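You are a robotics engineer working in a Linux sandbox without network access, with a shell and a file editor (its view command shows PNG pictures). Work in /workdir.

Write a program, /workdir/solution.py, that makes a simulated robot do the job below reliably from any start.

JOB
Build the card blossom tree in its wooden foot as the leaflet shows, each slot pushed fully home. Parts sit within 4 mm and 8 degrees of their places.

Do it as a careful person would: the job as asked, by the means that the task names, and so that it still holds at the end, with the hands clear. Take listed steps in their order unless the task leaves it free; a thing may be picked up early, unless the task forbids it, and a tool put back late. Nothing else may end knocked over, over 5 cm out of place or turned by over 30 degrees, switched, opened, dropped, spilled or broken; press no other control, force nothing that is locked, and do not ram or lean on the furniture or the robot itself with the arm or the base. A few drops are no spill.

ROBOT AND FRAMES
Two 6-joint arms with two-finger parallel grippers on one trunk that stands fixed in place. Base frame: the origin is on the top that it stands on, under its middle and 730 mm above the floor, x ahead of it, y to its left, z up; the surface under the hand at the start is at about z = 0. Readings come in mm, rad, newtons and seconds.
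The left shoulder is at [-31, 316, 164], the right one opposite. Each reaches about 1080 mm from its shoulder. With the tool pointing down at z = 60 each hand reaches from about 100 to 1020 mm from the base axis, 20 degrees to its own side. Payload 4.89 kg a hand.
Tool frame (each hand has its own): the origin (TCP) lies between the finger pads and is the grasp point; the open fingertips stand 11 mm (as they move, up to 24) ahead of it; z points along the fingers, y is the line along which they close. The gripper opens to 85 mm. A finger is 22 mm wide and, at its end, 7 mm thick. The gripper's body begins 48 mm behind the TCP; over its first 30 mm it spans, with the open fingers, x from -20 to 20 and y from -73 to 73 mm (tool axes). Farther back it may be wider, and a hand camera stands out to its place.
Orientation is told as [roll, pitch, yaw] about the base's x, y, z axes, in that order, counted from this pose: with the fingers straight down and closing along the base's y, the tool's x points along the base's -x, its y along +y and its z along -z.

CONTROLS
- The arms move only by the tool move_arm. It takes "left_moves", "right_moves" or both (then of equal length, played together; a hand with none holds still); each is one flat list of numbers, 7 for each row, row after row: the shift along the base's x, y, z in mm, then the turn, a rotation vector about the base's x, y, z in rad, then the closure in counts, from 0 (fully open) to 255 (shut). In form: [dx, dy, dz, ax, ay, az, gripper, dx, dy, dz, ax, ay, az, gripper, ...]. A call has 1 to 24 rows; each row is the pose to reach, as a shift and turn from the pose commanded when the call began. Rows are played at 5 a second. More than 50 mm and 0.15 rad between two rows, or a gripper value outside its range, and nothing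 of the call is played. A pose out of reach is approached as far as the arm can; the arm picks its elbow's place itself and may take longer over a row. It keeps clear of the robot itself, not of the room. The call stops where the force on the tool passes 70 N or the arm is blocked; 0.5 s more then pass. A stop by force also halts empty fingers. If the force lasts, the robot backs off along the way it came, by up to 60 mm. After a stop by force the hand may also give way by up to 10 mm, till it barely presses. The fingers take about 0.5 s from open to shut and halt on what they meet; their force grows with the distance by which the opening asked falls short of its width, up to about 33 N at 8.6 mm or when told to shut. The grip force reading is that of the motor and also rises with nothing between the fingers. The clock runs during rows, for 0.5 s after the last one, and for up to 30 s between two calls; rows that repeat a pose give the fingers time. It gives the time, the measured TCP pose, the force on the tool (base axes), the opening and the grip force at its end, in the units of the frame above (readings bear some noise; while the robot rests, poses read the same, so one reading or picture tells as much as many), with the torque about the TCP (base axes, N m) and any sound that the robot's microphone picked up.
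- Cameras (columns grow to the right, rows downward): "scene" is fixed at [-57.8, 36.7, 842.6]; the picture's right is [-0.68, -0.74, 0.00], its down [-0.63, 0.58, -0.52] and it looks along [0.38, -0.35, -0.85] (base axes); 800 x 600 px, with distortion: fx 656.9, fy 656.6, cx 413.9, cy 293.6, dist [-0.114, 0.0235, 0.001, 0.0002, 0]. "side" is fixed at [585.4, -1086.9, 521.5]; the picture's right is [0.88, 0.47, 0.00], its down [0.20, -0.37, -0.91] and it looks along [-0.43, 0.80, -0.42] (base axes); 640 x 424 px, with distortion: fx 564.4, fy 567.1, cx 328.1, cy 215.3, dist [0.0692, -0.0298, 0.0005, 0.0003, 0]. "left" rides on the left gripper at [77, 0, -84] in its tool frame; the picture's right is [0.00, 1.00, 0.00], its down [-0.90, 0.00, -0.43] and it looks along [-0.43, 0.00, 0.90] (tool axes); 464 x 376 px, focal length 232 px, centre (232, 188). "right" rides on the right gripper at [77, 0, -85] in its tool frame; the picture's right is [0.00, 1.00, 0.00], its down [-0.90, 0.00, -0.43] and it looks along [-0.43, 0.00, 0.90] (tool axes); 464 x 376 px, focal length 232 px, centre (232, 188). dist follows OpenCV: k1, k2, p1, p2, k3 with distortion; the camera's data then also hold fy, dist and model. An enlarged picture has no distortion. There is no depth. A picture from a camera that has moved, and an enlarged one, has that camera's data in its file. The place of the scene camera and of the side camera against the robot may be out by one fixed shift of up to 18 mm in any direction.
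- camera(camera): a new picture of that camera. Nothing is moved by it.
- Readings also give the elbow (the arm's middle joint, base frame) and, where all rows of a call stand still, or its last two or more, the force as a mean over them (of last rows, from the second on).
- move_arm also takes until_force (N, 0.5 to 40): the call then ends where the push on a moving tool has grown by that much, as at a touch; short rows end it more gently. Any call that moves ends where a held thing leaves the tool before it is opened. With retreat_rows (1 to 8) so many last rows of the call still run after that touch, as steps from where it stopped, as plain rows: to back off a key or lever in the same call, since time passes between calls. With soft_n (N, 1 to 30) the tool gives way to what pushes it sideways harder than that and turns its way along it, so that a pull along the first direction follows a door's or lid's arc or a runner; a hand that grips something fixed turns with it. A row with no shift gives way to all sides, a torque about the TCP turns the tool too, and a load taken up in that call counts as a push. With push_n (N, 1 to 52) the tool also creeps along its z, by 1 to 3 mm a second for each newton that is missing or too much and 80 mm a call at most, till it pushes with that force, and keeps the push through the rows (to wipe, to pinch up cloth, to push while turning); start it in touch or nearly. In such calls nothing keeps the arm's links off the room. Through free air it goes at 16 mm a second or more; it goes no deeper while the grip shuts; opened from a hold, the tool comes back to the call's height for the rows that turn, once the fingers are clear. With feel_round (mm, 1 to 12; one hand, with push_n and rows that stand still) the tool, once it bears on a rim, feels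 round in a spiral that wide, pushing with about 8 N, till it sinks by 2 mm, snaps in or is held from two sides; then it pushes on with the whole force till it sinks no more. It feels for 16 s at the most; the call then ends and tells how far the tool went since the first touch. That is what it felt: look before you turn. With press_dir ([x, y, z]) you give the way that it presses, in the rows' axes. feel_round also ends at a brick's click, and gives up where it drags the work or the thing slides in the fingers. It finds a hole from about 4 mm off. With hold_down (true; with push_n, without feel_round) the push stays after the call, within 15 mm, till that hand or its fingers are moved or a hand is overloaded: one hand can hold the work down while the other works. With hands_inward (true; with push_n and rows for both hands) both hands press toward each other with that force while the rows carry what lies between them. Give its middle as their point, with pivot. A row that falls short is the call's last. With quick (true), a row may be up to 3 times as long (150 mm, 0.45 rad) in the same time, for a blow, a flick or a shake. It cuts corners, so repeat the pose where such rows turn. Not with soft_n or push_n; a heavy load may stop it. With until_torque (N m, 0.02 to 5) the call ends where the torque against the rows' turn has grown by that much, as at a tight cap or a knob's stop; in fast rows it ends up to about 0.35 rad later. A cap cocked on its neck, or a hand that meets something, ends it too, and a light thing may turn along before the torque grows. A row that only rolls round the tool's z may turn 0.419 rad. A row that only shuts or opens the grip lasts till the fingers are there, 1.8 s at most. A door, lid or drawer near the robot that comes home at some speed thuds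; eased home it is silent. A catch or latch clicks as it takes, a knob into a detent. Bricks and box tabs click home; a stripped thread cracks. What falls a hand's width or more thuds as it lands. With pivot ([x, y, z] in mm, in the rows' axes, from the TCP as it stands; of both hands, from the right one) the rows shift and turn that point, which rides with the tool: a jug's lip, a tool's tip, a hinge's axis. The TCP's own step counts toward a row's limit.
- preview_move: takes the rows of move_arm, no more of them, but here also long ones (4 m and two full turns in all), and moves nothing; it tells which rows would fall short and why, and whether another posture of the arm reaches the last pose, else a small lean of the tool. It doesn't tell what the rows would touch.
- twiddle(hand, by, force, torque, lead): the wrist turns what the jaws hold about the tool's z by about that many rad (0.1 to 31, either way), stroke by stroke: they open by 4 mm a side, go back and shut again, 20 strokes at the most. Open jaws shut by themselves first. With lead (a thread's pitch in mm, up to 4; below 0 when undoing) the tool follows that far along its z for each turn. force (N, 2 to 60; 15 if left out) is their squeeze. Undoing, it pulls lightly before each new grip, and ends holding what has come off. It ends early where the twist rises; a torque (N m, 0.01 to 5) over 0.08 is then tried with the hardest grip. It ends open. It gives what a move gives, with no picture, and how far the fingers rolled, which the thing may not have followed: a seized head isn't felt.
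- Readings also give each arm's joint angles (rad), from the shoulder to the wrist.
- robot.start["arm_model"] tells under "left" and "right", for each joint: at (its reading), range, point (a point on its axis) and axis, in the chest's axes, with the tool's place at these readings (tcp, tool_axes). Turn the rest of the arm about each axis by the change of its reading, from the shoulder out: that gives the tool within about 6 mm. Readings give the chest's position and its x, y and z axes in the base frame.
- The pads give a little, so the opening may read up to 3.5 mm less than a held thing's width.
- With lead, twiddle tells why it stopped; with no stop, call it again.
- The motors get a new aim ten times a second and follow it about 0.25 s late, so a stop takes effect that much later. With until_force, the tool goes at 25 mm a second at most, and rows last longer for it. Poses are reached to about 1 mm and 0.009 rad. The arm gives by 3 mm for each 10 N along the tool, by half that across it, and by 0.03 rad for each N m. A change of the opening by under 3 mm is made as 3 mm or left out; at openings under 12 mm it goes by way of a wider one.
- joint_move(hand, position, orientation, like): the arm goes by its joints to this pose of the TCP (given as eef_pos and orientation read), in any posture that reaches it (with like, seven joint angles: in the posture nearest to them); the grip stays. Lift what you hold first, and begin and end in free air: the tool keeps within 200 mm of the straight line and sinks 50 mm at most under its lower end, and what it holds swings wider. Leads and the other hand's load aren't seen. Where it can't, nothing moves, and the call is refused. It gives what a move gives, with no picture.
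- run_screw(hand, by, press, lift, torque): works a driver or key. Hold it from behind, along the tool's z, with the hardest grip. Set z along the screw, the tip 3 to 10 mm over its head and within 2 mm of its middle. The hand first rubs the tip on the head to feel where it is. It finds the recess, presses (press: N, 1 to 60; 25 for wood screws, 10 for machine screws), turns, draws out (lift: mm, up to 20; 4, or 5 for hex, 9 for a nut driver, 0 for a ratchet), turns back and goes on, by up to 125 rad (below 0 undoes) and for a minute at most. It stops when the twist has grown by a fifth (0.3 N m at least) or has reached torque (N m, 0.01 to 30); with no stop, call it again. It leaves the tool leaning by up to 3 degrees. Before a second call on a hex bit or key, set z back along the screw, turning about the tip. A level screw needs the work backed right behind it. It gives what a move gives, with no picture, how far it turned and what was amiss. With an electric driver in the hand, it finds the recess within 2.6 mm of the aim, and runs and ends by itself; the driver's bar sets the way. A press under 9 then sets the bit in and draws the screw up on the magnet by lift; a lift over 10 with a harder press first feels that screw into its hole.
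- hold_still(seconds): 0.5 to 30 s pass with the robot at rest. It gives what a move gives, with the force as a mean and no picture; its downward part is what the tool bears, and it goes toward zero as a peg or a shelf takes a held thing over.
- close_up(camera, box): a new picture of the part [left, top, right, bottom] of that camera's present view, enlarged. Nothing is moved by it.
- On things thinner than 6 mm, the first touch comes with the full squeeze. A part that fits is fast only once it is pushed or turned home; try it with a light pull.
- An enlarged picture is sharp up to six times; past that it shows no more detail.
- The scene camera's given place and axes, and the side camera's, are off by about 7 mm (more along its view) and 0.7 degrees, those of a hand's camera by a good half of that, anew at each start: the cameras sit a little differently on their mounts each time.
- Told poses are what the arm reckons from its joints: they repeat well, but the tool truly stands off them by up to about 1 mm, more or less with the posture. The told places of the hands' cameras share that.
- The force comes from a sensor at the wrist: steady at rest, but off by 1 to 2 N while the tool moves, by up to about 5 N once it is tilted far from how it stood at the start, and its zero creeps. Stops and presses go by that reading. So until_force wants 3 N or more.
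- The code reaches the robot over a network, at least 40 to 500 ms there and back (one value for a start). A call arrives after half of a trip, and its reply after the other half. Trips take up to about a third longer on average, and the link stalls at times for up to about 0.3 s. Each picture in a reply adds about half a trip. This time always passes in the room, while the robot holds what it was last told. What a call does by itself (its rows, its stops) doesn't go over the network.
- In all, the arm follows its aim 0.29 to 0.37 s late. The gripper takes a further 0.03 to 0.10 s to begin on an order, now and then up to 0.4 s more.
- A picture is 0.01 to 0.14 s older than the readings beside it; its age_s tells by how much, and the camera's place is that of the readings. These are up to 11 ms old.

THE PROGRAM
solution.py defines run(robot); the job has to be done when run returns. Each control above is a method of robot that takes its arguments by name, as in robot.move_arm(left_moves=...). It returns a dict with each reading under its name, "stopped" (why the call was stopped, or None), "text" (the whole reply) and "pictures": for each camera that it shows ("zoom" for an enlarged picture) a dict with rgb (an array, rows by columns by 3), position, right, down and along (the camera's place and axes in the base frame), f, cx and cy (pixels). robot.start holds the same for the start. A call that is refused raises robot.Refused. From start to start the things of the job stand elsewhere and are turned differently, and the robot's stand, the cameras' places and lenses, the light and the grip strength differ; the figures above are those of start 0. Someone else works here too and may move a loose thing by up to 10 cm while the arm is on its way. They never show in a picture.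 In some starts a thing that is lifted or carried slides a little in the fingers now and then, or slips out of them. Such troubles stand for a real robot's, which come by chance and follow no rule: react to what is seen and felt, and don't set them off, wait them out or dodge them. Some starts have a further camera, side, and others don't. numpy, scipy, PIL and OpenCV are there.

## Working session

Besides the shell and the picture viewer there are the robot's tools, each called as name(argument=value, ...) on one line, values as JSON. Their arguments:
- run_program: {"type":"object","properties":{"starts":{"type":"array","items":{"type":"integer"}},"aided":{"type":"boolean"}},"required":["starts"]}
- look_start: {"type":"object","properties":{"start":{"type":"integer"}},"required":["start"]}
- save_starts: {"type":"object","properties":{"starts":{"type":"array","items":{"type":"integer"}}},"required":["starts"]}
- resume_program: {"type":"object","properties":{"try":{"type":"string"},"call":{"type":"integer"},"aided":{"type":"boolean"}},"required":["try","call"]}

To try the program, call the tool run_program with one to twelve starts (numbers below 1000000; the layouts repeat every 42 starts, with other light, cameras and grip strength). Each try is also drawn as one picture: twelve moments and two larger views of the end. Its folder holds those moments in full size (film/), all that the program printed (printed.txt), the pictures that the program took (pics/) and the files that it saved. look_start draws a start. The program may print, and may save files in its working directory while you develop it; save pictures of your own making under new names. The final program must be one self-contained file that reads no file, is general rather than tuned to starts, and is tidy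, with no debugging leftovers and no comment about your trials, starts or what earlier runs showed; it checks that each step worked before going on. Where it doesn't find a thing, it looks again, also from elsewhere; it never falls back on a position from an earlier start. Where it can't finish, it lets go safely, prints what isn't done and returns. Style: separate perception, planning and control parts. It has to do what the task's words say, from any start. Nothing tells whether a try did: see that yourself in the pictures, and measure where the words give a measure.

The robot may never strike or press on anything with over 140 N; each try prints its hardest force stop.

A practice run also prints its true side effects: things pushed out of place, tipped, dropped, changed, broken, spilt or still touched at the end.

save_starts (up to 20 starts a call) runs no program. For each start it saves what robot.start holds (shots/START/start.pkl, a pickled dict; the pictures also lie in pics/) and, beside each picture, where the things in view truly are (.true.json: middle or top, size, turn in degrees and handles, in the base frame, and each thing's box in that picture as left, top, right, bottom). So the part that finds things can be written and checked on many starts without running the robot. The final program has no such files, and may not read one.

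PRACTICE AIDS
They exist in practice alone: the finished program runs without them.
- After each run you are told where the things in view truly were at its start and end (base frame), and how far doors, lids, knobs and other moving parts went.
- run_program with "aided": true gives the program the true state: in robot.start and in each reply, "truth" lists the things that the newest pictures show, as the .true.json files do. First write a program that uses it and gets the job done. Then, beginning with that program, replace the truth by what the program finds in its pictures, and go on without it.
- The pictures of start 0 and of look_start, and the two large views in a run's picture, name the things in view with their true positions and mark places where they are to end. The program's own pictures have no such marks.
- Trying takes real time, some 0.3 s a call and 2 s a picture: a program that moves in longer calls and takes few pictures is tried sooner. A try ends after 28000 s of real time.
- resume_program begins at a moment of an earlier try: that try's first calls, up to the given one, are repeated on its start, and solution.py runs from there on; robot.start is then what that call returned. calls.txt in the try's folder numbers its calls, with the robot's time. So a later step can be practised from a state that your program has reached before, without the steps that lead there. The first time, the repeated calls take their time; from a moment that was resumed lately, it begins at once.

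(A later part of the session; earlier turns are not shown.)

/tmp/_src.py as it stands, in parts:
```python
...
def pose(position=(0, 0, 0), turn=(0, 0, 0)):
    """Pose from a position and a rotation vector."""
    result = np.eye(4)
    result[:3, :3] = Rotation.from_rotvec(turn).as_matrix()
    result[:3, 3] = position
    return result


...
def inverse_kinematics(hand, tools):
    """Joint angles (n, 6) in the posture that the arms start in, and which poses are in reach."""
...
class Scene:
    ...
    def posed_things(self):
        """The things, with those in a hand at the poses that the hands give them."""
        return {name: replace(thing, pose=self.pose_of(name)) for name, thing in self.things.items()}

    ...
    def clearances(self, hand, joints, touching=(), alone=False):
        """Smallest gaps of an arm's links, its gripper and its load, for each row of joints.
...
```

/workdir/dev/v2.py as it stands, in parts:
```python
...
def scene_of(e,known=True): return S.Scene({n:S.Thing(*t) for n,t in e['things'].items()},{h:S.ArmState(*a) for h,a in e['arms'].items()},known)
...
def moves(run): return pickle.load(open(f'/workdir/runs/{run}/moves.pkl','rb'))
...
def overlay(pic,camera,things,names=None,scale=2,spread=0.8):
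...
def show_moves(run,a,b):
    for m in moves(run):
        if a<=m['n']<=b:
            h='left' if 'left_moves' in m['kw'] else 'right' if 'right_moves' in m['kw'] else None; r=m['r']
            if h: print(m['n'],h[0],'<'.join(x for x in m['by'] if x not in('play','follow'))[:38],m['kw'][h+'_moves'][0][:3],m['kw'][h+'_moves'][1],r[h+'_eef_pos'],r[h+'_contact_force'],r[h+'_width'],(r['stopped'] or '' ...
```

run_program(starts=[157,61,166,46,128,48,49,52])

```text
start 157: the program ran to its end; ended at 970 s after 298 calls; force stops 0; side effects: none; picture: runs/031_start157/film.png
truly, at the start (base frame, mm): tree foot middle [233.0, -356.0, 16.0], turned -2.0 degrees; short trunk card middle [180.0, -591.0, 93.0], turned -58.0 degrees; tall trunk card middle [240.0, -554.0, 113.0], turned -58.0 degrees; blossom disc middle [137.0, -226.0, 35.0], turned -75.0 degrees; blossom disc middle [174.0, -216.0, 35.0], turned -75.0 degrees; blossom disc middle [210.0, -206.0, 35.0], turned -75.0 degrees; blossom disc middle [247.0, -196.0, 35.0], turned -75.0 degrees; blossom disc middle [284.0, -186.0, 35.0], turned -75.0 degrees; blossom disc middle [244.0, -81.0, 35.0], turned -72.0 degrees; blossom disc middle [280.0, -69.0, 35.0], turned -72.0 degrees; blossom disc middle [316.0, -58.0, 35.0], turned -72.0 degrees; blossom disc middle [353.0, -47.0, 35.0], turned -72.0 degrees; leaflet middle [526.0, -345.0, 133.0], turned -83.0 degrees; middle post middle [325.0, 43.0, 72.0], turned 90.0 degrees; leaflet middle [524.0, 283.0, 133.0], turned -90.0 degrees; blossom rack middle [298.0, -64.0, 12.0], turned -72.0 degrees
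truly, at the end (base frame, mm): tree foot middle [260.0, -334.0, 16.0], turned -21.0 degrees; short trunk card middle [260.0, -335.0, 95.0], turned 69.0 degrees; tall trunk card middle [260.0, -335.0, 115.0], turned -21.0 degrees; blossom disc middle [137.0, -226.0, 35.0], turned -75.0 degrees; blossom disc middle [174.0, -216.0, 35.0], turned -75.0 degrees; blossom disc middle [210.0, -206.0, 35.0], turned -75.0 degrees; blossom disc middle [247.0, -196.0, 35.0], turned -75.0 degrees; blossom disc middle [284.0, -186.0, 35.0], turned -75.0 degrees; blossom disc middle [244.0, -81.0, 35.0], turned -72.0 degrees; blossom disc middle [280.0, -69.0, 35.0], turned -72.0 degrees; blossom disc middle [316.0, -58.0, 35.0], turned -72.0 degrees; blossom disc middle [353.0, -47.0, 35.0], turned -72.0 degrees
o free path back for the left arm.
  at call 249 Drag right short
Setback: no free path back for the left arm.
  at call 251 Drag right short
Setback: no free path back for the left arm.
  at call 253 Drag right short
Setback: no free path back for the left arm.
  at call 255 Drag right short
Setback: no free path back for the left arm.
  at call 257 Drag right short
Setback: no free path back for the left arm.
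  at call 259 Drag right short
Setback: no free path back for the left arm.
  at call 261 Drag right short
Setback: no free path back for the left arm.
  at call 263 Drag right short
Setback: no free path back for the left arm.
  at call 265 Drag right short
Setback: no free path back for the left arm.
  at call 267 Drag right short
Setback: no free path back for the left arm.
  at call 269 Drag right short
Setback: no free path back for the left arm.
  at call 271 Drag right short
Setback: no free path back for the left arm.
  at call 273 Drag right short
Setback: no free path back for the left arm.
  at call 275 Drag right short
Setback: no free path back for the left arm.
  at call 277 Drag right short
Setback: no free path back for the left arm.
  at call 279 Drag right short
Setback: no free path back for the left arm.
  at call 281 Drag right short
Setback: no free path back for the left arm.
  at call 283 Drag right short
Setback: no free path back for the left arm.
  at call 285 Drag right short
Setback: no free path back for the left arm.
  at call 287 Drag right short
Setback: no free path back for the left arm.
  at call 289 Drag right short
Setback: no free path back for the left arm.
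  at call 291 Drag right short
Setback: no free path back for the left arm.
  at call 293 Drag right short
Setback: no free path back for the left arm.
  at call 295 Drag right short
Setback: no free path back for the left arm.
  at call 297 Drag right short
Setback: no free path back for the left arm.
Stopping: there were too many setbacks.
Not done: the tall card is not in the foot; a tip of the short card lacks its pink disc; a tip of the short card lacks its pink disc; a tip of the tall card lacks its pink disc; a tip of the tall card lacks its pink disc; a tip of the short card lacks its white disc; a tip of the short card lacks its white disc; a tip of the tall card lacks its white disc; a tip of the tall card lacks its white disc; a tip of the tall card lacks its yellow disc.
drag:stand r0.2/0.7 l102.9*
min score 0.46 calls 298 real 2088 clock 969.6

start 61: the program ran to its end; ended at 1236 s after 701 calls; force stops 0; side effects: none; picture: runs/031_start61/film.png
truly, at the start (base frame, mm): tree foot middle [104.0, -165.0, 16.0], turned -49.0 degrees; short trunk card middle [226.0, -395.0, 93.0], turned -116.0 degrees; tall trunk card middle [290.0, -426.0, 113.0], turned -116.0 degrees; blossom disc middle [213.0, -10.0, 35.0], turned -82.0 degrees; blossom disc middle [251.0, -5.0, 35.0], turned -82.0 degrees; blossom disc middle [288.0, 1.0, 35.0], turned -82.0 degrees; blossom disc middle [326.0, 6.0, 35.0], turned -82.0 degrees; blossom disc middle [363.0, 12.0, 35.0], turned -82.0 degrees; blossom disc middle [143.0, 139.0, 35.0], turned -85.0 degrees; blossom disc middle [180.0, 142.0, 35.0], turned -85.0 degrees; blossom disc middle [218.0, 145.0, 35.0], turned -85.0 degrees; blossom disc middle [256.0, 148.0, 35.0], turned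 -85.0 degrees; middle post middle [375.0, 243.0, 72.0], turned 90.0 degrees; leaflet middle [580.0, -156.0, 133.0], turned -79.0 degrees; brass collar middle [370.0, 313.0, 8.0], turned 90.0 degrees; caddy knob middle [265.0, 233.0, 19.0], turned 90.0 degrees
truly, at the end (base frame, mm): tree foot middle [104.0, -165.0, 16.0], turned -49.0 degrees; short trunk card middle [104.0, -165.0, 95.0], turned -49.0 degrees; tall trunk card middle [104.0, -165.0, 115.0], turned 41.0 degrees; blossom disc middle [25.0, -234.0, 137.0], turned 131.0 degrees; blossom disc middle [62.0, -202.0, 177.0], turned 131.0 degrees; blossom disc middle [145.0, -129.0, 177.0], turned 131.0 degrees; blossom disc middle [183.0, -96.0, 137.0], turned 132.0 degrees; blossom disc middle [211.0, -127.0, 1.0], turned -58.0 degrees; blossom disc middle [68.0, -124.0, 177.0], turned 40.0 degrees; blossom disc middle [36.0, -86.0, 137.0], turned 41.0 degrees; blossom disc middle [172.0, -245.0, 137.0], turned -139.0 degrees; blossom disc middle [140.0, -207.0, 177.0], turned 41.0 degrees
  held disc 4 of rack5 [  0.5  -0.  -26.8  -0.   -2.   -0. ]
  at call 288 Place left disc 4 of rack5
Setback: disc 4 of rack5 did not go into its slot.
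  at call 319 Pick left disc 1 of rack5
Setback: the part slipped out of the left hand.
  held disc 1 of rack4 [ 0.1 -0.  -0.8  0.  -2.2  0. ]
  at call 393 Place left disc 1 of rack4
Setback: disc 1 of rack4 did not go into its slot.
  at call 459 Pick left disc 3 of rack5
Setback: the part slipped out of the left hand.
  held disc 3 of rack5 [-2.   0.1  0.3  0.1 -0.  -0. ]
  at call 498 Place left disc 3 of rack5
Setback: disc 3 of rack5 did not go into its slot.
  at call 578 Place left disc 5 of rack5
Setback: the part slipped out of the left hand.
  at call 596 Pick left disc 5 of rack5
Setback: the fingers missed disc 5 of rack5.
  at call 611 Pick left disc 5 of rack5
Setback: the fingers missed disc 5 of rack5.
  at call 633 Pick left disc 5 of rack5
Setback: the fingers missed disc 5 of rack5.
  at call 648 Pick left disc 5 of rack5
Setback: the fingers missed disc 5 of rack5.
  at call 663 Pick left disc 5 of rack5
Setback: the fingers missed disc 5 of rack5.
  at call 680 Pick left disc 5 of rack5
Setback: the fingers missed disc 5 of rack5.
Not done: a tip of the tall card lacks its yellow disc.
l0.0/0.7 r5.4* [4 views []] l-0.8/0.8 l2.3*/0.7 l37.6 l-1.1/0.7 l1.5/0.8 l15.2* l1.5/0.8 l0.2/0.7 l12.7* l0.4/0.8 l0.2/0.7 [4 views []]
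min score 0.66 calls 701 real 1698 clock 1235.5

start 166: the program ran to its end; ended at 1418 s after 647 calls; force stops 0; side effects: none; picture: runs/031_start166/film.png
truly, at the start (base frame, mm): tree foot middle [222.0, -351.0, 16.0], turned 177.0 degrees; short trunk card middle [159.0, -592.0, 93.0], turned -105.0 degrees; tall trunk card middle [227.0, -611.0, 113.0], turned -105.0 degrees; blossom disc middle [240.0, -202.0, 35.0], turned -78.0 degrees; blossom disc middle [277.0, -194.0, 35.0], turned -78.0 degrees; blossom disc middle [315.0, -186.0, 35.0], turned -78.0 degrees; blossom disc middle [352.0, -178.0, 35.0], turned -78.0 degrees; blossom disc middle [389.0, -170.0, 35.0], turned -78.0 degrees; blossom disc middle [130.0, -65.0, 35.0], turned -91.0 degrees; blossom disc middle [168.0, -65.0, 35.0], turned -91.0 degrees; blossom disc middle [206.0, -66.0, 35.0], turned -91.0 degrees; blossom disc middle [244.0, -66.0, 35.0], turned -91.0 degrees; leaflet middle [613.0, -293.0, 133.0], turned -90.0 degrees; middle post middle [375.0, 93.0, 72.0], turned 90.0 degrees; blossom rack middle [315.0, -186.0, 12.0], turned -78.0 degrees; caddy knob middle [265.0, 83.0, 19.0], turned 90.0 degrees
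truly, at the end (base frame, mm): tree foot middle [250.0, -325.0, 16.0], turned 177.0 degrees; short trunk card middle [250.0, -325.0, 95.0], turned 177.0 degrees; tall trunk card middle [250.0, -325.0, 115.0], turned -93.0 degrees; blossom disc middle [255.0, -220.0, 137.0], turned -3.0 degrees; blossom disc middle [252.0, -270.0, 177.0], turned 177.0 degrees; blossom disc middle [247.0, -380.0, 177.0], turned 177.0 degrees; blossom disc middle [244.0, -430.0, 137.0], turned -3.0 degrees; blossom disc middle [250.0, -325.0, 217.0], turned -3.0 degrees; blossom disc middle [195.0, -322.0, 177.0], turned -93.0 degrees; blossom disc middle [145.0, -319.0, 137.0], turned -93.0 degrees; blossom disc middle [355.0, -330.0, 137.0], turned -93.0 degrees; blossom disc middle [305.0, -327.0, 177.0], turned 87.0 degrees
  at call 102 Pick right tall
Setback: no free path back for the left arm.
  at call 292 Pick left disc 1 of rack5
Setback: the left hand met something.
  at call 313 Pick left disc 1 of rack5
Setback: no free path for the left arm.
  at call 325 Pick right disc 1 of rack5
Setback: the right hand met something.
  at call 530 Pick left disc 2 of rack5
Setback: the part slipped out of the left hand.
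  held disc 2 of rack5 [-2.  -0.   0.4 -0.1  2.3  0.1]
  at call 567 Place left disc 2 of rack5
Setback: disc 2 of rack5 did not go into its slot.
The tree is built.
l-0.7/0.6 drag:foot l-0.0/0.7 l-0.3/0.7 l-1.2/0.7 l1.5*/0.7 r-0.5/0.7 l2.6** [3 views []] l0.8/0.7 l-0.1/0.8 l12.7* l3.0* [3 views []] l-0.3/0.7 [3 views []]
min score 0.57 calls 647 real 2055 clock 1418.2

start 46: the program ran to its end; ended at 974 s after 575 calls; force stops 0; side effects: none; picture: runs/031_start46/film.png
truly, at the start (base frame, mm): tree foot middle [149.0, -272.0, 16.0], turned -15.0 degrees; short trunk card middle [206.0, -459.0, 93.0], turned -126.0 degrees; tall trunk card middle [263.0, -501.0, 113.0], turned -126.0 degrees; blossom disc middle [179.0, -127.0, 35.0], turned -95.0 degrees; blossom disc middle [217.0, -130.0, 35.0], turned -95.0 degrees; blossom disc middle [255.0, -134.0, 35.0], turned -95.0 degrees; blossom disc middle [293.0, -137.0, 35.0], turned -95.0 degrees; blossom disc middle [331.0, -140.0, 35.0], turned -95.0 degrees; blossom disc middle [194.0, -18.0, 35.0], turned -89.0 degrees; blossom disc middle [232.0, -18.0, 35.0], turned -89.0 degrees; blossom disc middle [270.0, -17.0, 35.0], turned -89.0 degrees; blossom disc middle [308.0, -17.0, 35.0], turned -89.0 degrees; leaflet middle [475.0, -181.0, 133.0], turned -90.0 degrees; middle post middle [325.0, 93.0, 72.0], turned 90.0 degrees; blossom rack middle [255.0, -134.0, 12.0], turned -95.0 degrees; blossom rack middle [251.0, -17.0, 12.0], turned -89.0 degrees
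truly, at the end (base frame, mm): tree foot middle [183.0, -268.0, 16.0], turned 5.0 degrees; short trunk card middle [183.0, -269.0, 95.0], turned 5.0 degrees; tall trunk card middle [183.0, -269.0, 115.0], turned -86.0 degrees; blossom disc middle [175.0, -164.0, 137.0], turned -176.0 degrees; blossom disc middle [179.0, -214.0, 177.0], turned 4.0 degrees; blossom disc middle [128.0, -273.0, 177.0], turned -85.0 degrees; blossom disc middle [190.0, -373.0, 137.0], turned -176.0 degrees; blossom disc middle [182.0, -269.0, 217.0], turned 5.0 degrees; blossom disc middle [238.0, -264.0, 177.0], turned 95.0 degrees; blossom disc middle [287.0, -260.0, 137.0], turned -85.0 degrees; blossom disc middle [78.0, -277.0, 137.0], turned -85.0 degrees; blossom disc middle [187.0, -324.0, 177.0], turned -176.0 degrees
  at call 144 Drag left short
Setback: the foot has moved.
  at call 399 Pick left disc 4 of rack4
Setback: the part slipped out of the left hand.
  held disc 4 of rack4 [-1.7 -0.  -1.7 -0.  -4.7 -0. ]
  at call 442 Place left disc 4 of rack4
Setback: disc 4 of rack4 did not go into its slot.
The tree is built.
l-0.1/0.7 l0.0**/0.7 l2.0*/0.7 l-0.4/0.7 l-1.4/0.7 l-0.2/0.7 l-0.1/0.7 l1.5/0.7 l14.9* l4.4* [4 views []] l0.5/0.8 l0.3/0.7 [4 views []]
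min score 0.55 calls 575 real 1398 clock 974.4

start 128: the program ran to its end; ended at 1220 s after 578 calls; force stops 0; side effects: none; picture: runs/031_start128/film.png
truly, at the start (base frame, mm): tree foot middle [205.0, -332.0, 16.0], turned -21.0 degrees; short trunk card middle [279.0, -546.0, 93.0], turned -90.0 degrees; tall trunk card middle [349.0, -545.0, 113.0], turned -90.0 degrees; blossom disc middle [74.0, -174.0, 35.0], turned -74.0 degrees; blossom disc middle [110.0, -164.0, 35.0], turned -74.0 degrees; blossom disc middle [147.0, -154.0, 35.0], turned -74.0 degrees; blossom disc middle [184.0, -143.0, 35.0], turned -74.0 degrees; blossom disc middle [220.0, -133.0, 35.0], turned -74.0 degrees; blossom disc middle [296.0, -92.0, 35.0], turned -78.0 degrees; blossom disc middle [333.0, -84.0, 35.0], turned -78.0 degrees; blossom disc middle [370.0, -76.0, 35.0], turned -78.0 degrees; blossom disc middle [407.0, -68.0, 35.0], turned -78.0 degrees; leaflet middle [508.0, -371.0, 133.0], turned -84.0 degrees; middle post middle [325.0, 93.0, 72.0], turned 90.0 degrees; blossom rack middle [351.0, -80.0, 12.0], turned -78.0 degrees; caddy knob middle [215.0, 83.0, 19.0], turned 90.0 degrees
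truly, at the end (base frame, mm): tree foot middle [220.0, -296.0, 16.0], turned -1.0 degrees; short trunk card middle [221.0, -296.0, 95.0], turned -1.0 degrees; tall trunk card middle [220.0, -296.0, 115.0], turned 89.0 degrees; blossom disc middle [219.0, -401.0, 137.0], turned -1.0 degrees; blossom disc middle [220.0, -351.0, 177.0], turned 179.0 degrees; blossom disc middle [166.0, -295.0, 177.0], turned 89.0 degrees; blossom disc middle [222.0, -191.0, 137.0], turned -1.0 degrees; blossom disc middle [221.0, -296.0, 217.0], turned -1.0 degrees; blossom disc middle [276.0, -297.0, 177.0], turned -91.0 degrees; blossom disc middle [116.0, -294.0, 137.0], turned 89.0 degrees; blossom disc middle [325.0, -297.0, 137.0], turned 89.0 degrees; blossom disc middle [222.0, -241.0, 177.0], turned -1.0 degrees
  held disc 5 of rack5 [-1.8  0.1 -0.4  0.1  0.3 -0.1]
  at call 525 Place left disc 5 of rack5
Setback: disc 5 of rack5 did not go into its slot.
The tree is built.
l0.1/0.7 drag:foot r0.3/0.6 l-0.7/0.7 l0.1/0.7 l0.0*/0.7 l-0.9/0.7 l0.2/0.7 l0.3/0.7 l-0.6/0.6 l-0.2/0.8 l12.4* l-0.1/0.7 [4 views []]
min score 0.43 calls 578 real 1772 clock 1220.2

start 48: the program ran to its end; ended at 989 s after 529 calls; force stops 0; side effects: none; picture: runs/031_start48/film.png
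truly, at the start (base frame, mm): tree foot middle [286.0, -362.0, 16.0], turned -53.0 degrees; short trunk card middle [171.0, -645.0, 93.0], turned -121.0 degrees; tall trunk card middle [232.0, -681.0, 113.0], turned -121.0 degrees; blossom disc middle [226.0, -215.0, 35.0], turned -78.0 degrees; blossom disc middle [264.0, -208.0, 35.0], turned -78.0 degrees; blossom disc middle [301.0, -200.0, 35.0], turned -78.0 degrees; blossom disc middle [338.0, -192.0, 35.0], turned -78.0 degrees; blossom disc middle [375.0, -184.0, 35.0], turned -78.0 degrees; blossom disc middle [218.0, -47.0, 35.0], turned -101.0 degrees; blossom disc middle [255.0, -55.0, 35.0], turned -101.0 degrees; blossom disc middle [292.0, -62.0, 35.0], turned -101.0 degrees; blossom disc middle [330.0, -70.0, 35.0], turned -101.0 degrees; leaflet middle [530.0, -405.0, 133.0], turned -91.0 degrees; middle post middle [375.0, 43.0, 72.0], turned 90.0 degrees; trunk stand middle [200.0, -662.0, 15.0], turned -121.0 degrees; brass collar middle [370.0, 113.0, 8.0], turned 90.0 degrees
truly, at the end (base frame, mm): tree foot middle [327.0, -352.0, 16.0], turned -52.0 degrees; short trunk card middle [327.0, -353.0, 95.0], turned -52.0 degrees; tall trunk card middle [327.0, -353.0, 115.0], turned -142.0 degrees; blossom disc middle [391.0, -436.0, 137.0], turned -142.0 degrees; blossom disc middle [370.0, -319.0, 177.0], turned -52.0 degrees; blossom disc middle [283.0, -386.0, 177.0], turned -52.0 degrees; blossom disc middle [410.0, -289.0, 137.0], turned -52.0 degrees; blossom disc middle [327.0, -353.0, 217.0], turned -52.0 degrees; blossom disc middle [360.0, -396.0, 177.0], turned 38.0 degrees; blossom disc middle [263.0, -270.0, 137.0], turned 38.0 degrees; blossom disc middle [244.0, -417.0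, 137.0], turned 128.0 degrees; blossom disc middle [293.0, -309.0, 177.0], turned 38.0 degrees
  held disc 2 of rack4 [ 1.7 -0.  -0.6  0.   0.1 -0. ]
  at call 288 Place left disc 2 of rack4
Setback: disc 2 of rack4 did not go into its slot.
The tree is built.
r0.1/0.7 drag:foot r0.2/0.7 r-0.3/0.7 l0.4/0.7 l12.2* l-1.4/0.7 l-0.3*/0.6 l0.4/0.7 l0.4/0.7 l-0.2/0.6 l0.2/0.6 l0.2/0.6 [3 views []]
min score 0.63 calls 529 real 1322 clock 988.8

start 49: the program ran to its end; ended at 892 s after 488 calls; force stops 0; side effects: none; picture: runs/031_start49/film.png
truly, at the start (base frame, mm): tree foot middle [352.0, -270.0, 16.0], turned 101.0 degrees; short trunk card middle [289.0, -503.0, 93.0], turned -62.0 degrees; tall trunk card middle [351.0, -470.0, 113.0], turned -62.0 degrees; blossom disc middle [159.0, -116.0, 35.0], turned -100.0 degrees; blossom disc middle [196.0, -123.0, 35.0], turned -100.0 degrees; blossom disc middle [234.0, -130.0, 35.0], turned -100.0 degrees; blossom disc middle [271.0, -137.0, 35.0], turned -100.0 degrees; blossom disc middle [309.0, -143.0, 35.0], turned -100.0 degrees; blossom disc middle [276.0, -11.0, 35.0], turned -56.0 degrees; blossom disc middle [307.0, 11.0, 35.0], turned -56.0 degrees; blossom disc middle [338.0, 32.0, 35.0], turned -56.0 degrees; blossom disc middle [370.0, 54.0, 35.0], turned -56.0 degrees; middle post middle [375.0, 143.0, 72.0], turned 90.0 degrees; blossom rack middle [323.0, 22.0, 12.0], turned -56.0 degrees; leaflet middle [564.0, -312.0, 133.0], turned -91.0 degrees; trunk stand middle [319.0, -487.0, 15.0], turned -62.0 degrees
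truly, at the end (base frame, mm): tree foot middle [352.0, -270.0, 16.0], turned 101.0 degrees; short trunk card middle [351.0, -271.0, 95.0], turned -79.0 degrees; tall trunk card middle [351.0, -271.0, 115.0], turned -168.0 degrees; blossom disc middle [248.0, -291.0, 137.0], turned -78.0 degrees; blossom disc middle [340.0, -216.0, 177.0], turned -169.0 degrees; blossom disc middle [405.0, -259.0, 177.0], turned 101.0 degrees; blossom disc middle [454.0, -250.0, 137.0], turned 102.0 degrees; blossom disc middle [351.0, -271.0, 217.0], turned -78.0 degrees; blossom disc middle [362.0, -324.0, 177.0], turned 11.0 degrees; blossom disc middle [331.0, -167.0, 137.0], turned 11.0 degrees; blossom disc middle [372.0, -373.0, 137.0], turned -169.0 degrees; blossom disc middle [297.0, -282.0, 177.0], turned -78.0 degrees
The tree is built.
l0.0/0.8 r0.3/0.7 l-0.5/0.7 l-1.0/0.7 l-1.0/0.7 l0.1/0.7 l0.1/0.7 l0.2/0.7 l0.1/0.7 l0.2/0.7 l0.3/0.7 [3 views []]
min score 0.59 calls 488 real 1158 clock 891.9

start 52: the program ran to its end; ended at 891 s after 478 calls; force stops 0; side effects: none; picture: runs/031_start52/film.png
truly, at the start (base frame, mm): tree foot middle [256.0, -250.0, 16.0], turned 108.0 degrees; short trunk card middle [283.0, -564.0, 93.0], turned -119.0 degrees; tall trunk card middle [344.0, -599.0, 113.0], turned -119.0 degrees; blossom disc middle [152.0, -112.0, 35.0], turned -92.0 degrees; blossom disc middle [190.0, -113.0, 35.0], turned -92.0 degrees; blossom disc middle [228.0, -114.0, 35.0], turned -92.0 degrees; blossom disc middle [266.0, -115.0, 35.0], turned -92.0 degrees; blossom disc middle [304.0, -116.0, 35.0], turned -92.0 degrees; blossom disc middle [314.0, 4.0, 35.0], turned -74.0 degrees; blossom disc middle [351.0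, 14.0, 35.0], turned -74.0 degrees; blossom disc middle [387.0, 25.0, 35.0], turned -74.0 degrees; blossom disc middle [423.0, 36.0, 35.0], turned -74.0 degrees; leaflet middle [560.0, -281.0, 133.0], turned -93.0 degrees; trunk stand middle [312.0, -581.0, 15.0], turned -119.0 degrees; blossom rack middle [369.0, 20.0, 12.0], turned -74.0 degrees; middle post middle [375.0, 143.0, 72.0], turned 90.0 degrees
truly, at the end (base frame, mm): tree foot middle [256.0, -250.0, 16.0], turned 108.0 degrees; short trunk card middle [256.0, -250.0, 95.0], turned -72.0 degrees; tall trunk card middle [255.0, -250.0, 115.0], turned -162.0 degrees; blossom disc middle [156.0, -283.0, 137.0], turned -72.0 degrees; blossom disc middle [203.0, -268.0, 177.0], turned 108.0 degrees; blossom disc middle [307.0, -233.0, 177.0], turned -72.0 degrees; blossom disc middle [355.0, -218.0, 137.0], turned -72.0 degrees; blossom disc middle [255.0, -250.0, 217.0], turned -72.0 degrees; blossom disc middle [272.0, -303.0, 177.0], turned -162.0 degrees; blossom disc middle [223.0, -151.0, 137.0], turned 18.0 degrees; blossom disc middle [288.0, -350.0, 137.0], turned -162.0 degrees; blossom disc middle [238.0, -198.0, 177.0], turned -162.0 degrees
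The tree is built.
r0.0/0.6 r0.4/0.7 l-0.3/0.7 l-0.4/0.7 l-0.7/0.7 l-0.9*/0.7 l0.1/0.7 l-0.0/0.7 l0.1/0.7 l0.3/0.7 l0.4/0.6 [4 views []]
min score 0.61 calls 478 real 1127 clock 891.0
```

```bash
cd /workdir
head -c 700 runs/031_start157/printed.txt; cd dev; ./py <<'E'
print(); show_moves('031_start157',186,240)
print('166'); show_moves('031_start166',84,104); show_moves('031_start166',284,294); show_moves('031_start166',320,326)
E
```

```text
  at call 188 Drag right short
Setback: the foot has moved.
  held tall [ 0.9 -0.1  0.7 -0.1 -0.3 -0.1]
  at call 231 Place left tall
Setback: tall did not go into its slot.
  at call 231 Drag right short
Setback: no free path back for the left arm.
  at call 233 Drag right short
Setback: no free path back for the left arm.
  at call 235 Drag right short
Setback: no free path back for the left arm.
  at call 237 Drag right short
Setback: no free path back for the left arm.
  at call 239 Drag right short
Setback: no free path back for the left arm.
  at call 241 Drag right short
Setback: no free path back for the left arm.
  at call 243 Drag right short
Setback: no free path back for the left
186 r send<shift<go_to_height<let_go<drag [0.0, 0.0, 57.8] 7 [268.3, -327.3, 187.4] [-0.8, -0.7, 0.0] 16.8 
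190 r send<travel<rest<approach [0.0, 0.0, 50.0] 4 [268.9, -327.4, 237.3] [-0.6, -0.7, 0.0] 16.8 
192 r send<travel<rest<approach [-423.39, 8.72, 414.25] 19 [-154.6, -318.9, 651.4] [0.1, 0.0, -0.3] 16.8 
194 l send<travel<go_to<approach [176.56, -53.38, 24.38] 15 [22.5, 265.4, 675.6] [-0.8, -0.2, -0.2] 2.8 
196 l send<travel<go_to<approach [137.33, -560.16, -277.88] 17 [159.8, -294.9, 397.6] [-0.3, 0.0, 0.9] 2.8 
199 l send<shift<go_to_height<approach<place [-0.0, -0.0, -119.68] 10 [160.0, -295.1, 277.8] [0.1, -0.3, 1.2] 2.8 
204 l send<slide<align<approach [1.14, 2.16, -0.18] 1 [161.1, -293.2, 277.8] [-0.4, -0.4, 0.5] 2.8 
206 l send<shift<align<approach<place [-0.27, 0.73, -0.0] 1 [161.0, -292.1, 277.6] [-0.3, -0.7, 0.8] 2.8 
208 l send<shift<go_to_height<push_down<plac [-0.0, -0.0, -62.42] 21 [159.3, -292.0, 232.5] [-1.3, 0.1, 2.7] 3.2 stopped in row 19 (left hand):
209 l send<shift<push_down<place<perform [0.0, 0.0, 3.0] 2 [160.7, -292.0, 235.4] [0.3, 0.0, 0.3] 3.2 
210 l send<shift<go_to_height<push_down<plac [-0.0, -0.0, -28.63] 20 [159.8, -291.9, 230.9] [-1.0, 0.3, 2.8] 2.8 stopped in row 9 (left hand): 
211 l send<shift<push_down<place<perform [0.0, 0.0, 3.0] 2 [160.7, -291.6, 233.4] [0.0, -0.3, 1.0] 2.8 
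212 l send<shift<go_to_height<push_down<plac [-0.0, -0.0, -27.42] 19 [159.5, -291.4, 230.6] [-1.0, 0.4, 2.6] 2.8 stopped in row 8 (left hand): 
213 l send<shift<go_to_height<place<perform [0.0, 0.0, 77.12] 12 [160.7, -291.5, 307.6] [0.0, -0.5, 0.5] 2.8 
217 l send<travel<visit<measure_hold [-3.87, -5.65, 108.02] 5 [156.3, -297.6, 415.6] [0.2, -0.6, 0.6] 2.8 
220 r send<travel<visit<measure_hold [-182.63, -96.63, 188.14] 12 [-336.5, -415.3, 839.2] [0.3, -1.6, -1.0] 16.8 
222 r send<travel<visit<measure_hold [182.17, 245.79, -65.34] 19 [-155.2, -169.7, 774.3] [0.8, 0.4, -1.1] 16.8 
224 r send<travel<visit<measure_hold [239.4, -2.7, -56.19] 19 [84.7, -171.9, 718.0] [0.4, 1.2, -0.9] 16.8 
226 r send<travel<visit<measure_hold [93.96, -142.04, -42.42] 19 [178.2, -314.0, 676.0] [0.1, 0.4, -0.3] 16.8 
228 r send<travel<visit<measure_hold [112.45, 33.97, -229.49] 8 [290.8, -280.0, 446.5] [-1.1, -1.0, 0.7] 16.8 
232 l send<shift<go_to_height<rise<back_off [0.0, 0.0, 120.0] 13 [157.0, -297.0, 534.8] [-0.1, -0.4, 0.3] 2.8 
233 r send<shift<go_to_height<rise<back_off [0.0, 0.0, 120.0] 13 [290.7, -279.9, 556.7] [-1.3, -2.0, -0.3] 16.8 
234 l send<shift<go_to_height<rise<back_off [0.0, 0.0, 20.0] 3 [156.5, -297.3, 555.3] [-0.3, -0.3, 0.2] 2.8 
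235 r send<shift<go_to_height<rise<back_off [0.0, 0.0, 100.0] 11 [290.5, -280.1, 570.1] [-1.5, -1.6, -0.1] 16.8 
236 l send<shift<go_to_height<rise<back_off [0.0, 0.0, 0.0] 1 [156.4, -297.2, 555.1] [-0.2, -0.2, 0.0] 2.8 
237 r send<shift<go_to_height<rise<back_off [0.0, 0.0, 100.0] 11 [290.6, -280.1, 570.1] [-1.4, -1.4, -0.1] 16.8 
238 l send<shift<go_to_height<rise<back_off [0.0, 0.0, 0.0] 1 [156.4, -297.2, 555.1] [0.1, -0.2, 0.3] 2.8 
239 r send<shift<go_to_height<rise<back_off [0.0, 0.0, 100.0] 11 [290.6, -280.1, 570.1] [-1.3, -1.5, 0.2] 16.8 
240 l send<shift<go_to_height<rise<back_off [0.0, 0.0, 0.0] 1 [156.4, -297.2, 555.1] [-0.1, -0.3, 0.2] 2.8 
166
84 r send<travel<rest<approach [-221.89, -166.48, 201.05] 15 [-154.6, -318.5, 650.7] [0.1, 0.5, 0.4] 16.9 
86 l send<travel<go_to<approach [152.86, -126.6, 0.15] 16 [-1.3, 191.4, 651.7] [-1.0, 0.3, -0.4] 16.9 
88 l send<travel<go_to<approach [177.92, -727.9, -385.86] 22 [176.4, -536.4, 265.1] [0.5, -1.0, -0.9] 16.9 
91 l send<shift<go_to_height<approach<take_ [-0.0, -0.0, -39.46] 4 [176.4, -536.2, 226.5] [0.7, -0.7, -0.9] 16.9 
94 l send<slide<align<approach [0.26, 1.11, -0.56] 2 [177.3, -535.6, 226.3] [0.9, -1.0, -0.7] 16.9 
96 l send<shift<align<approach<take_hold [-0.47, 0.47, -0.0] 1 [176.5, -534.9, 226.1] [0.8, -0.9, -1.0] 16.9 
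98 l send<shift<go_to_height<take_hold<pick [-0.0, -0.0, -60.26] 16 [176.7, -535.0, 165.5] [1.0, -0.9, -0.9] 16.9 
99 l send<open<grip<take_hold<pick [0.0, 0.0, 0.0] 2 [176.7, -535.1, 165.6] [1.0, -1.2, -1.0] 3.1 
101 l send<shift<pick<perform<build [0.0, 0.0, 60.0] 9 [176.3, -534.7, 225.2] [0.6, -1.1, -1.4] 2.9 
102 l send<shift<go_to_height<rise<pick [0.0, 0.0, 40.0] 5 [176.3, -534.8, 265.6] [0.8, -0.9, -2.2] 2.9 
103 l send<shift<go_to_height<rise<back_off [0.0, 0.0, 20.0] 3 [176.4, -534.7, 285.4] [1.1, -0.8, -1.6] 2.9 
287 l send<travel<go_to<approach [-23.63, 236.16, 79.56] 13 [238.4, -193.8, 277.7] [0.9, 0.9, -1.0] 16.9 
289 l send<travel<go_to<approach [0.67, -0.14, -49.64] 4 [239.5, -193.7, 228.8] [0.5, 0.7, -1.2] 16.9 
292 l send<shift<go_to_height<approach<take_ [-0.0, -0.0, -120.74] 11 [239.6, -193.7, 156.6] [0.9, 1.5, -0.3] 16.9 stopped in row 8 (left hand): 
293 l send<shift<go_to_height<rise<back_off [0.0, 0.0, 120.0] 13 [238.9, -194.0, 276.9] [0.7, 0.6, -1.6] 16.9 
320 r send<travel<go_to<approach [393.45, 124.21, -372.64] 18 [239.0, -194.1, 278.3] [0.2, -0.3, 0.8] 16.9 
322 r send<travel<go_to<approach [-0.15, 0.01, -50.24] 4 [238.7, -194.0, 228.1] [0.2, -0.5, 0.3] 16.9 
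325 r send<shift<go_to_height<approach<take_ [-0.0, -0.0, -120.04] 11 [239.1, -193.7, 155.9] [0.1, 0.7, 1.0] 17.2 stopped in row 8 (right hand):
326 r send<shift<go_to_height<rise<back_off [0.0, 0.0, 120.0] 12 [238.2, -193.9, 275.9] [0.2, 0.1, -0.1] 16.9 
```

```bash
cd /workdir/dev; ./py <<'E'
show_moves('031_start61',566,580)
L=log('031_start157'); e=[e for e in L if e['n']<=203][-1]; sc=scene_of(e)
M={m['n']:m for m in moves('031_start157')}; r=M[208]['r']
T=S.pose(r['left_eef_pos'],S.Rotation.from_euler('xyz',r['left_orientation']).as_rotvec())@S.TOOL_DOWN
q=S.inverse_kinematics('left',T)[0]; print(T[:3].round(2),np.array(sc.clearances('left',q,('foot','short'))).ravel(),r['left_ft_torque'],r['stopped'][:90],M[208]['text'][1:])
print('card',(T@sc.arms['left'].hold)[:3].round(2)); print(e['fit']['foot'][:3].round(2)); print(e['fit']['short'][:3].round(3), e['score'])
e2=[e for e in L if e['n']<=216][-1]; print(e2['fit']['foot'][:3,3],e2['fit']['short'][:3].round(3),e2['score'])
ims=[]
for x in (e,e2):
    P=pic('031_start157',x); th=scene_of(x).posed_things()
    for n,p in x['fit'].items(): th[n]=S.replace(th[n],pose=p)
    ims.append(overlay(P,P.told@x['mount'],th,['foot','short'],scale=1))
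cv2.imwrite('/tmp/a.png',np.hstack([cv2.resize(i,(560,454)) for i in ims]))
E
```

```text
566 l send<shift<align<approach<take_hold [0.71, -0.11, -0.0] 1 [366.5, -2.7, 99.2] [0.6, -0.4, 0.5] 16.8 
568 l send<shift<align<approach<take_hold [-0.39, 0.49, 0.0] 1 [366.0, -1.3, 99.7] [0.6, -0.9, 0.5] 16.8 
570 l send<shift<align<approach<take_hold [0.11, -1.01, -0.0] 1 [366.3, -2.6, 99.7] [0.7, -0.5, 0.5] 16.8 
572 l send<shift<go_to_height<take_hold<pick [-0.0, -0.0, -45.29] 12 [366.3, -2.6, 53.6] [0.9, -0.4, 0.9] 16.8 
573 l send<open<grip<take_hold<pick [0.0, 0.0, 0.0] 2 [366.3, -2.6, 53.8] [0.4, -0.4, 1.3] 2.3 
575 l send<shift<pick<perform<build [0.0, 0.0, 45.0] 7 [366.4, -2.5, 99.1] [0.6, -0.3, 0.4] 2.3 
576 l send<shift<go_to_height<rise<pick [0.0, 0.0, 120.0] 13 [366.2, -2.4, 218.9] [0.7, -0.1, 0.1] 2.3 
578 l send<travel<go_to<approach [-253.74, -174.06, 181.92] 11 [170.0, -159.7, 366.9] [0.6, -0.7, 0.3] 0.0 stopped in row 9 (left hand): 
579 l send<shift<go_to_height<rise<back_off [0.0, 0.0, 120.0] 13 [169.8, -159.4, 486.9] [0.5, -0.5, -0.3] 0.0 
580 l send<open<take_hold<pick<perform [0.0, 0.0, 0.0] 2 [169.8, -159.4, 486.9] [0.7, -0.6, -0.5] 16.8 
[[  -0.8     0.35    0.48  159.3 ]
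 [   0.3     0.94   -0.17 -292.  ]
 [  -0.51    0.     -0.86  232.5 ]] [60.   31.24 60.  ] [0.14, 0.17, -0.03] stopped in row 19 (left hand): the force on the tool changed by as much as was asked; the  []
card [[   0.94    0.35   -0.01  262.81]
 [  -0.35    0.94   -0.   -330.01]
 [   0.01    0.      1.    117.81]]
[[   0.94    0.34    0.    261.58]
 [  -0.34    0.94    0.   -331.83]
 [  -0.     -0.      1.     -0.  ]]
[[   0.32   -0.95    0.04  263.14]
 [   0.95    0.32    0.   -328.25]
 [  -0.02    0.04    1.     12.02]] 0.45774160361795424
[ 259.42 -334.59    0.  ] [[   0.36   -0.93   -0.    259.13]
 [   0.93    0.36    0.   -334.82]
 [  -0.     -0.      1.     12.02]] 0.703982109884342
```

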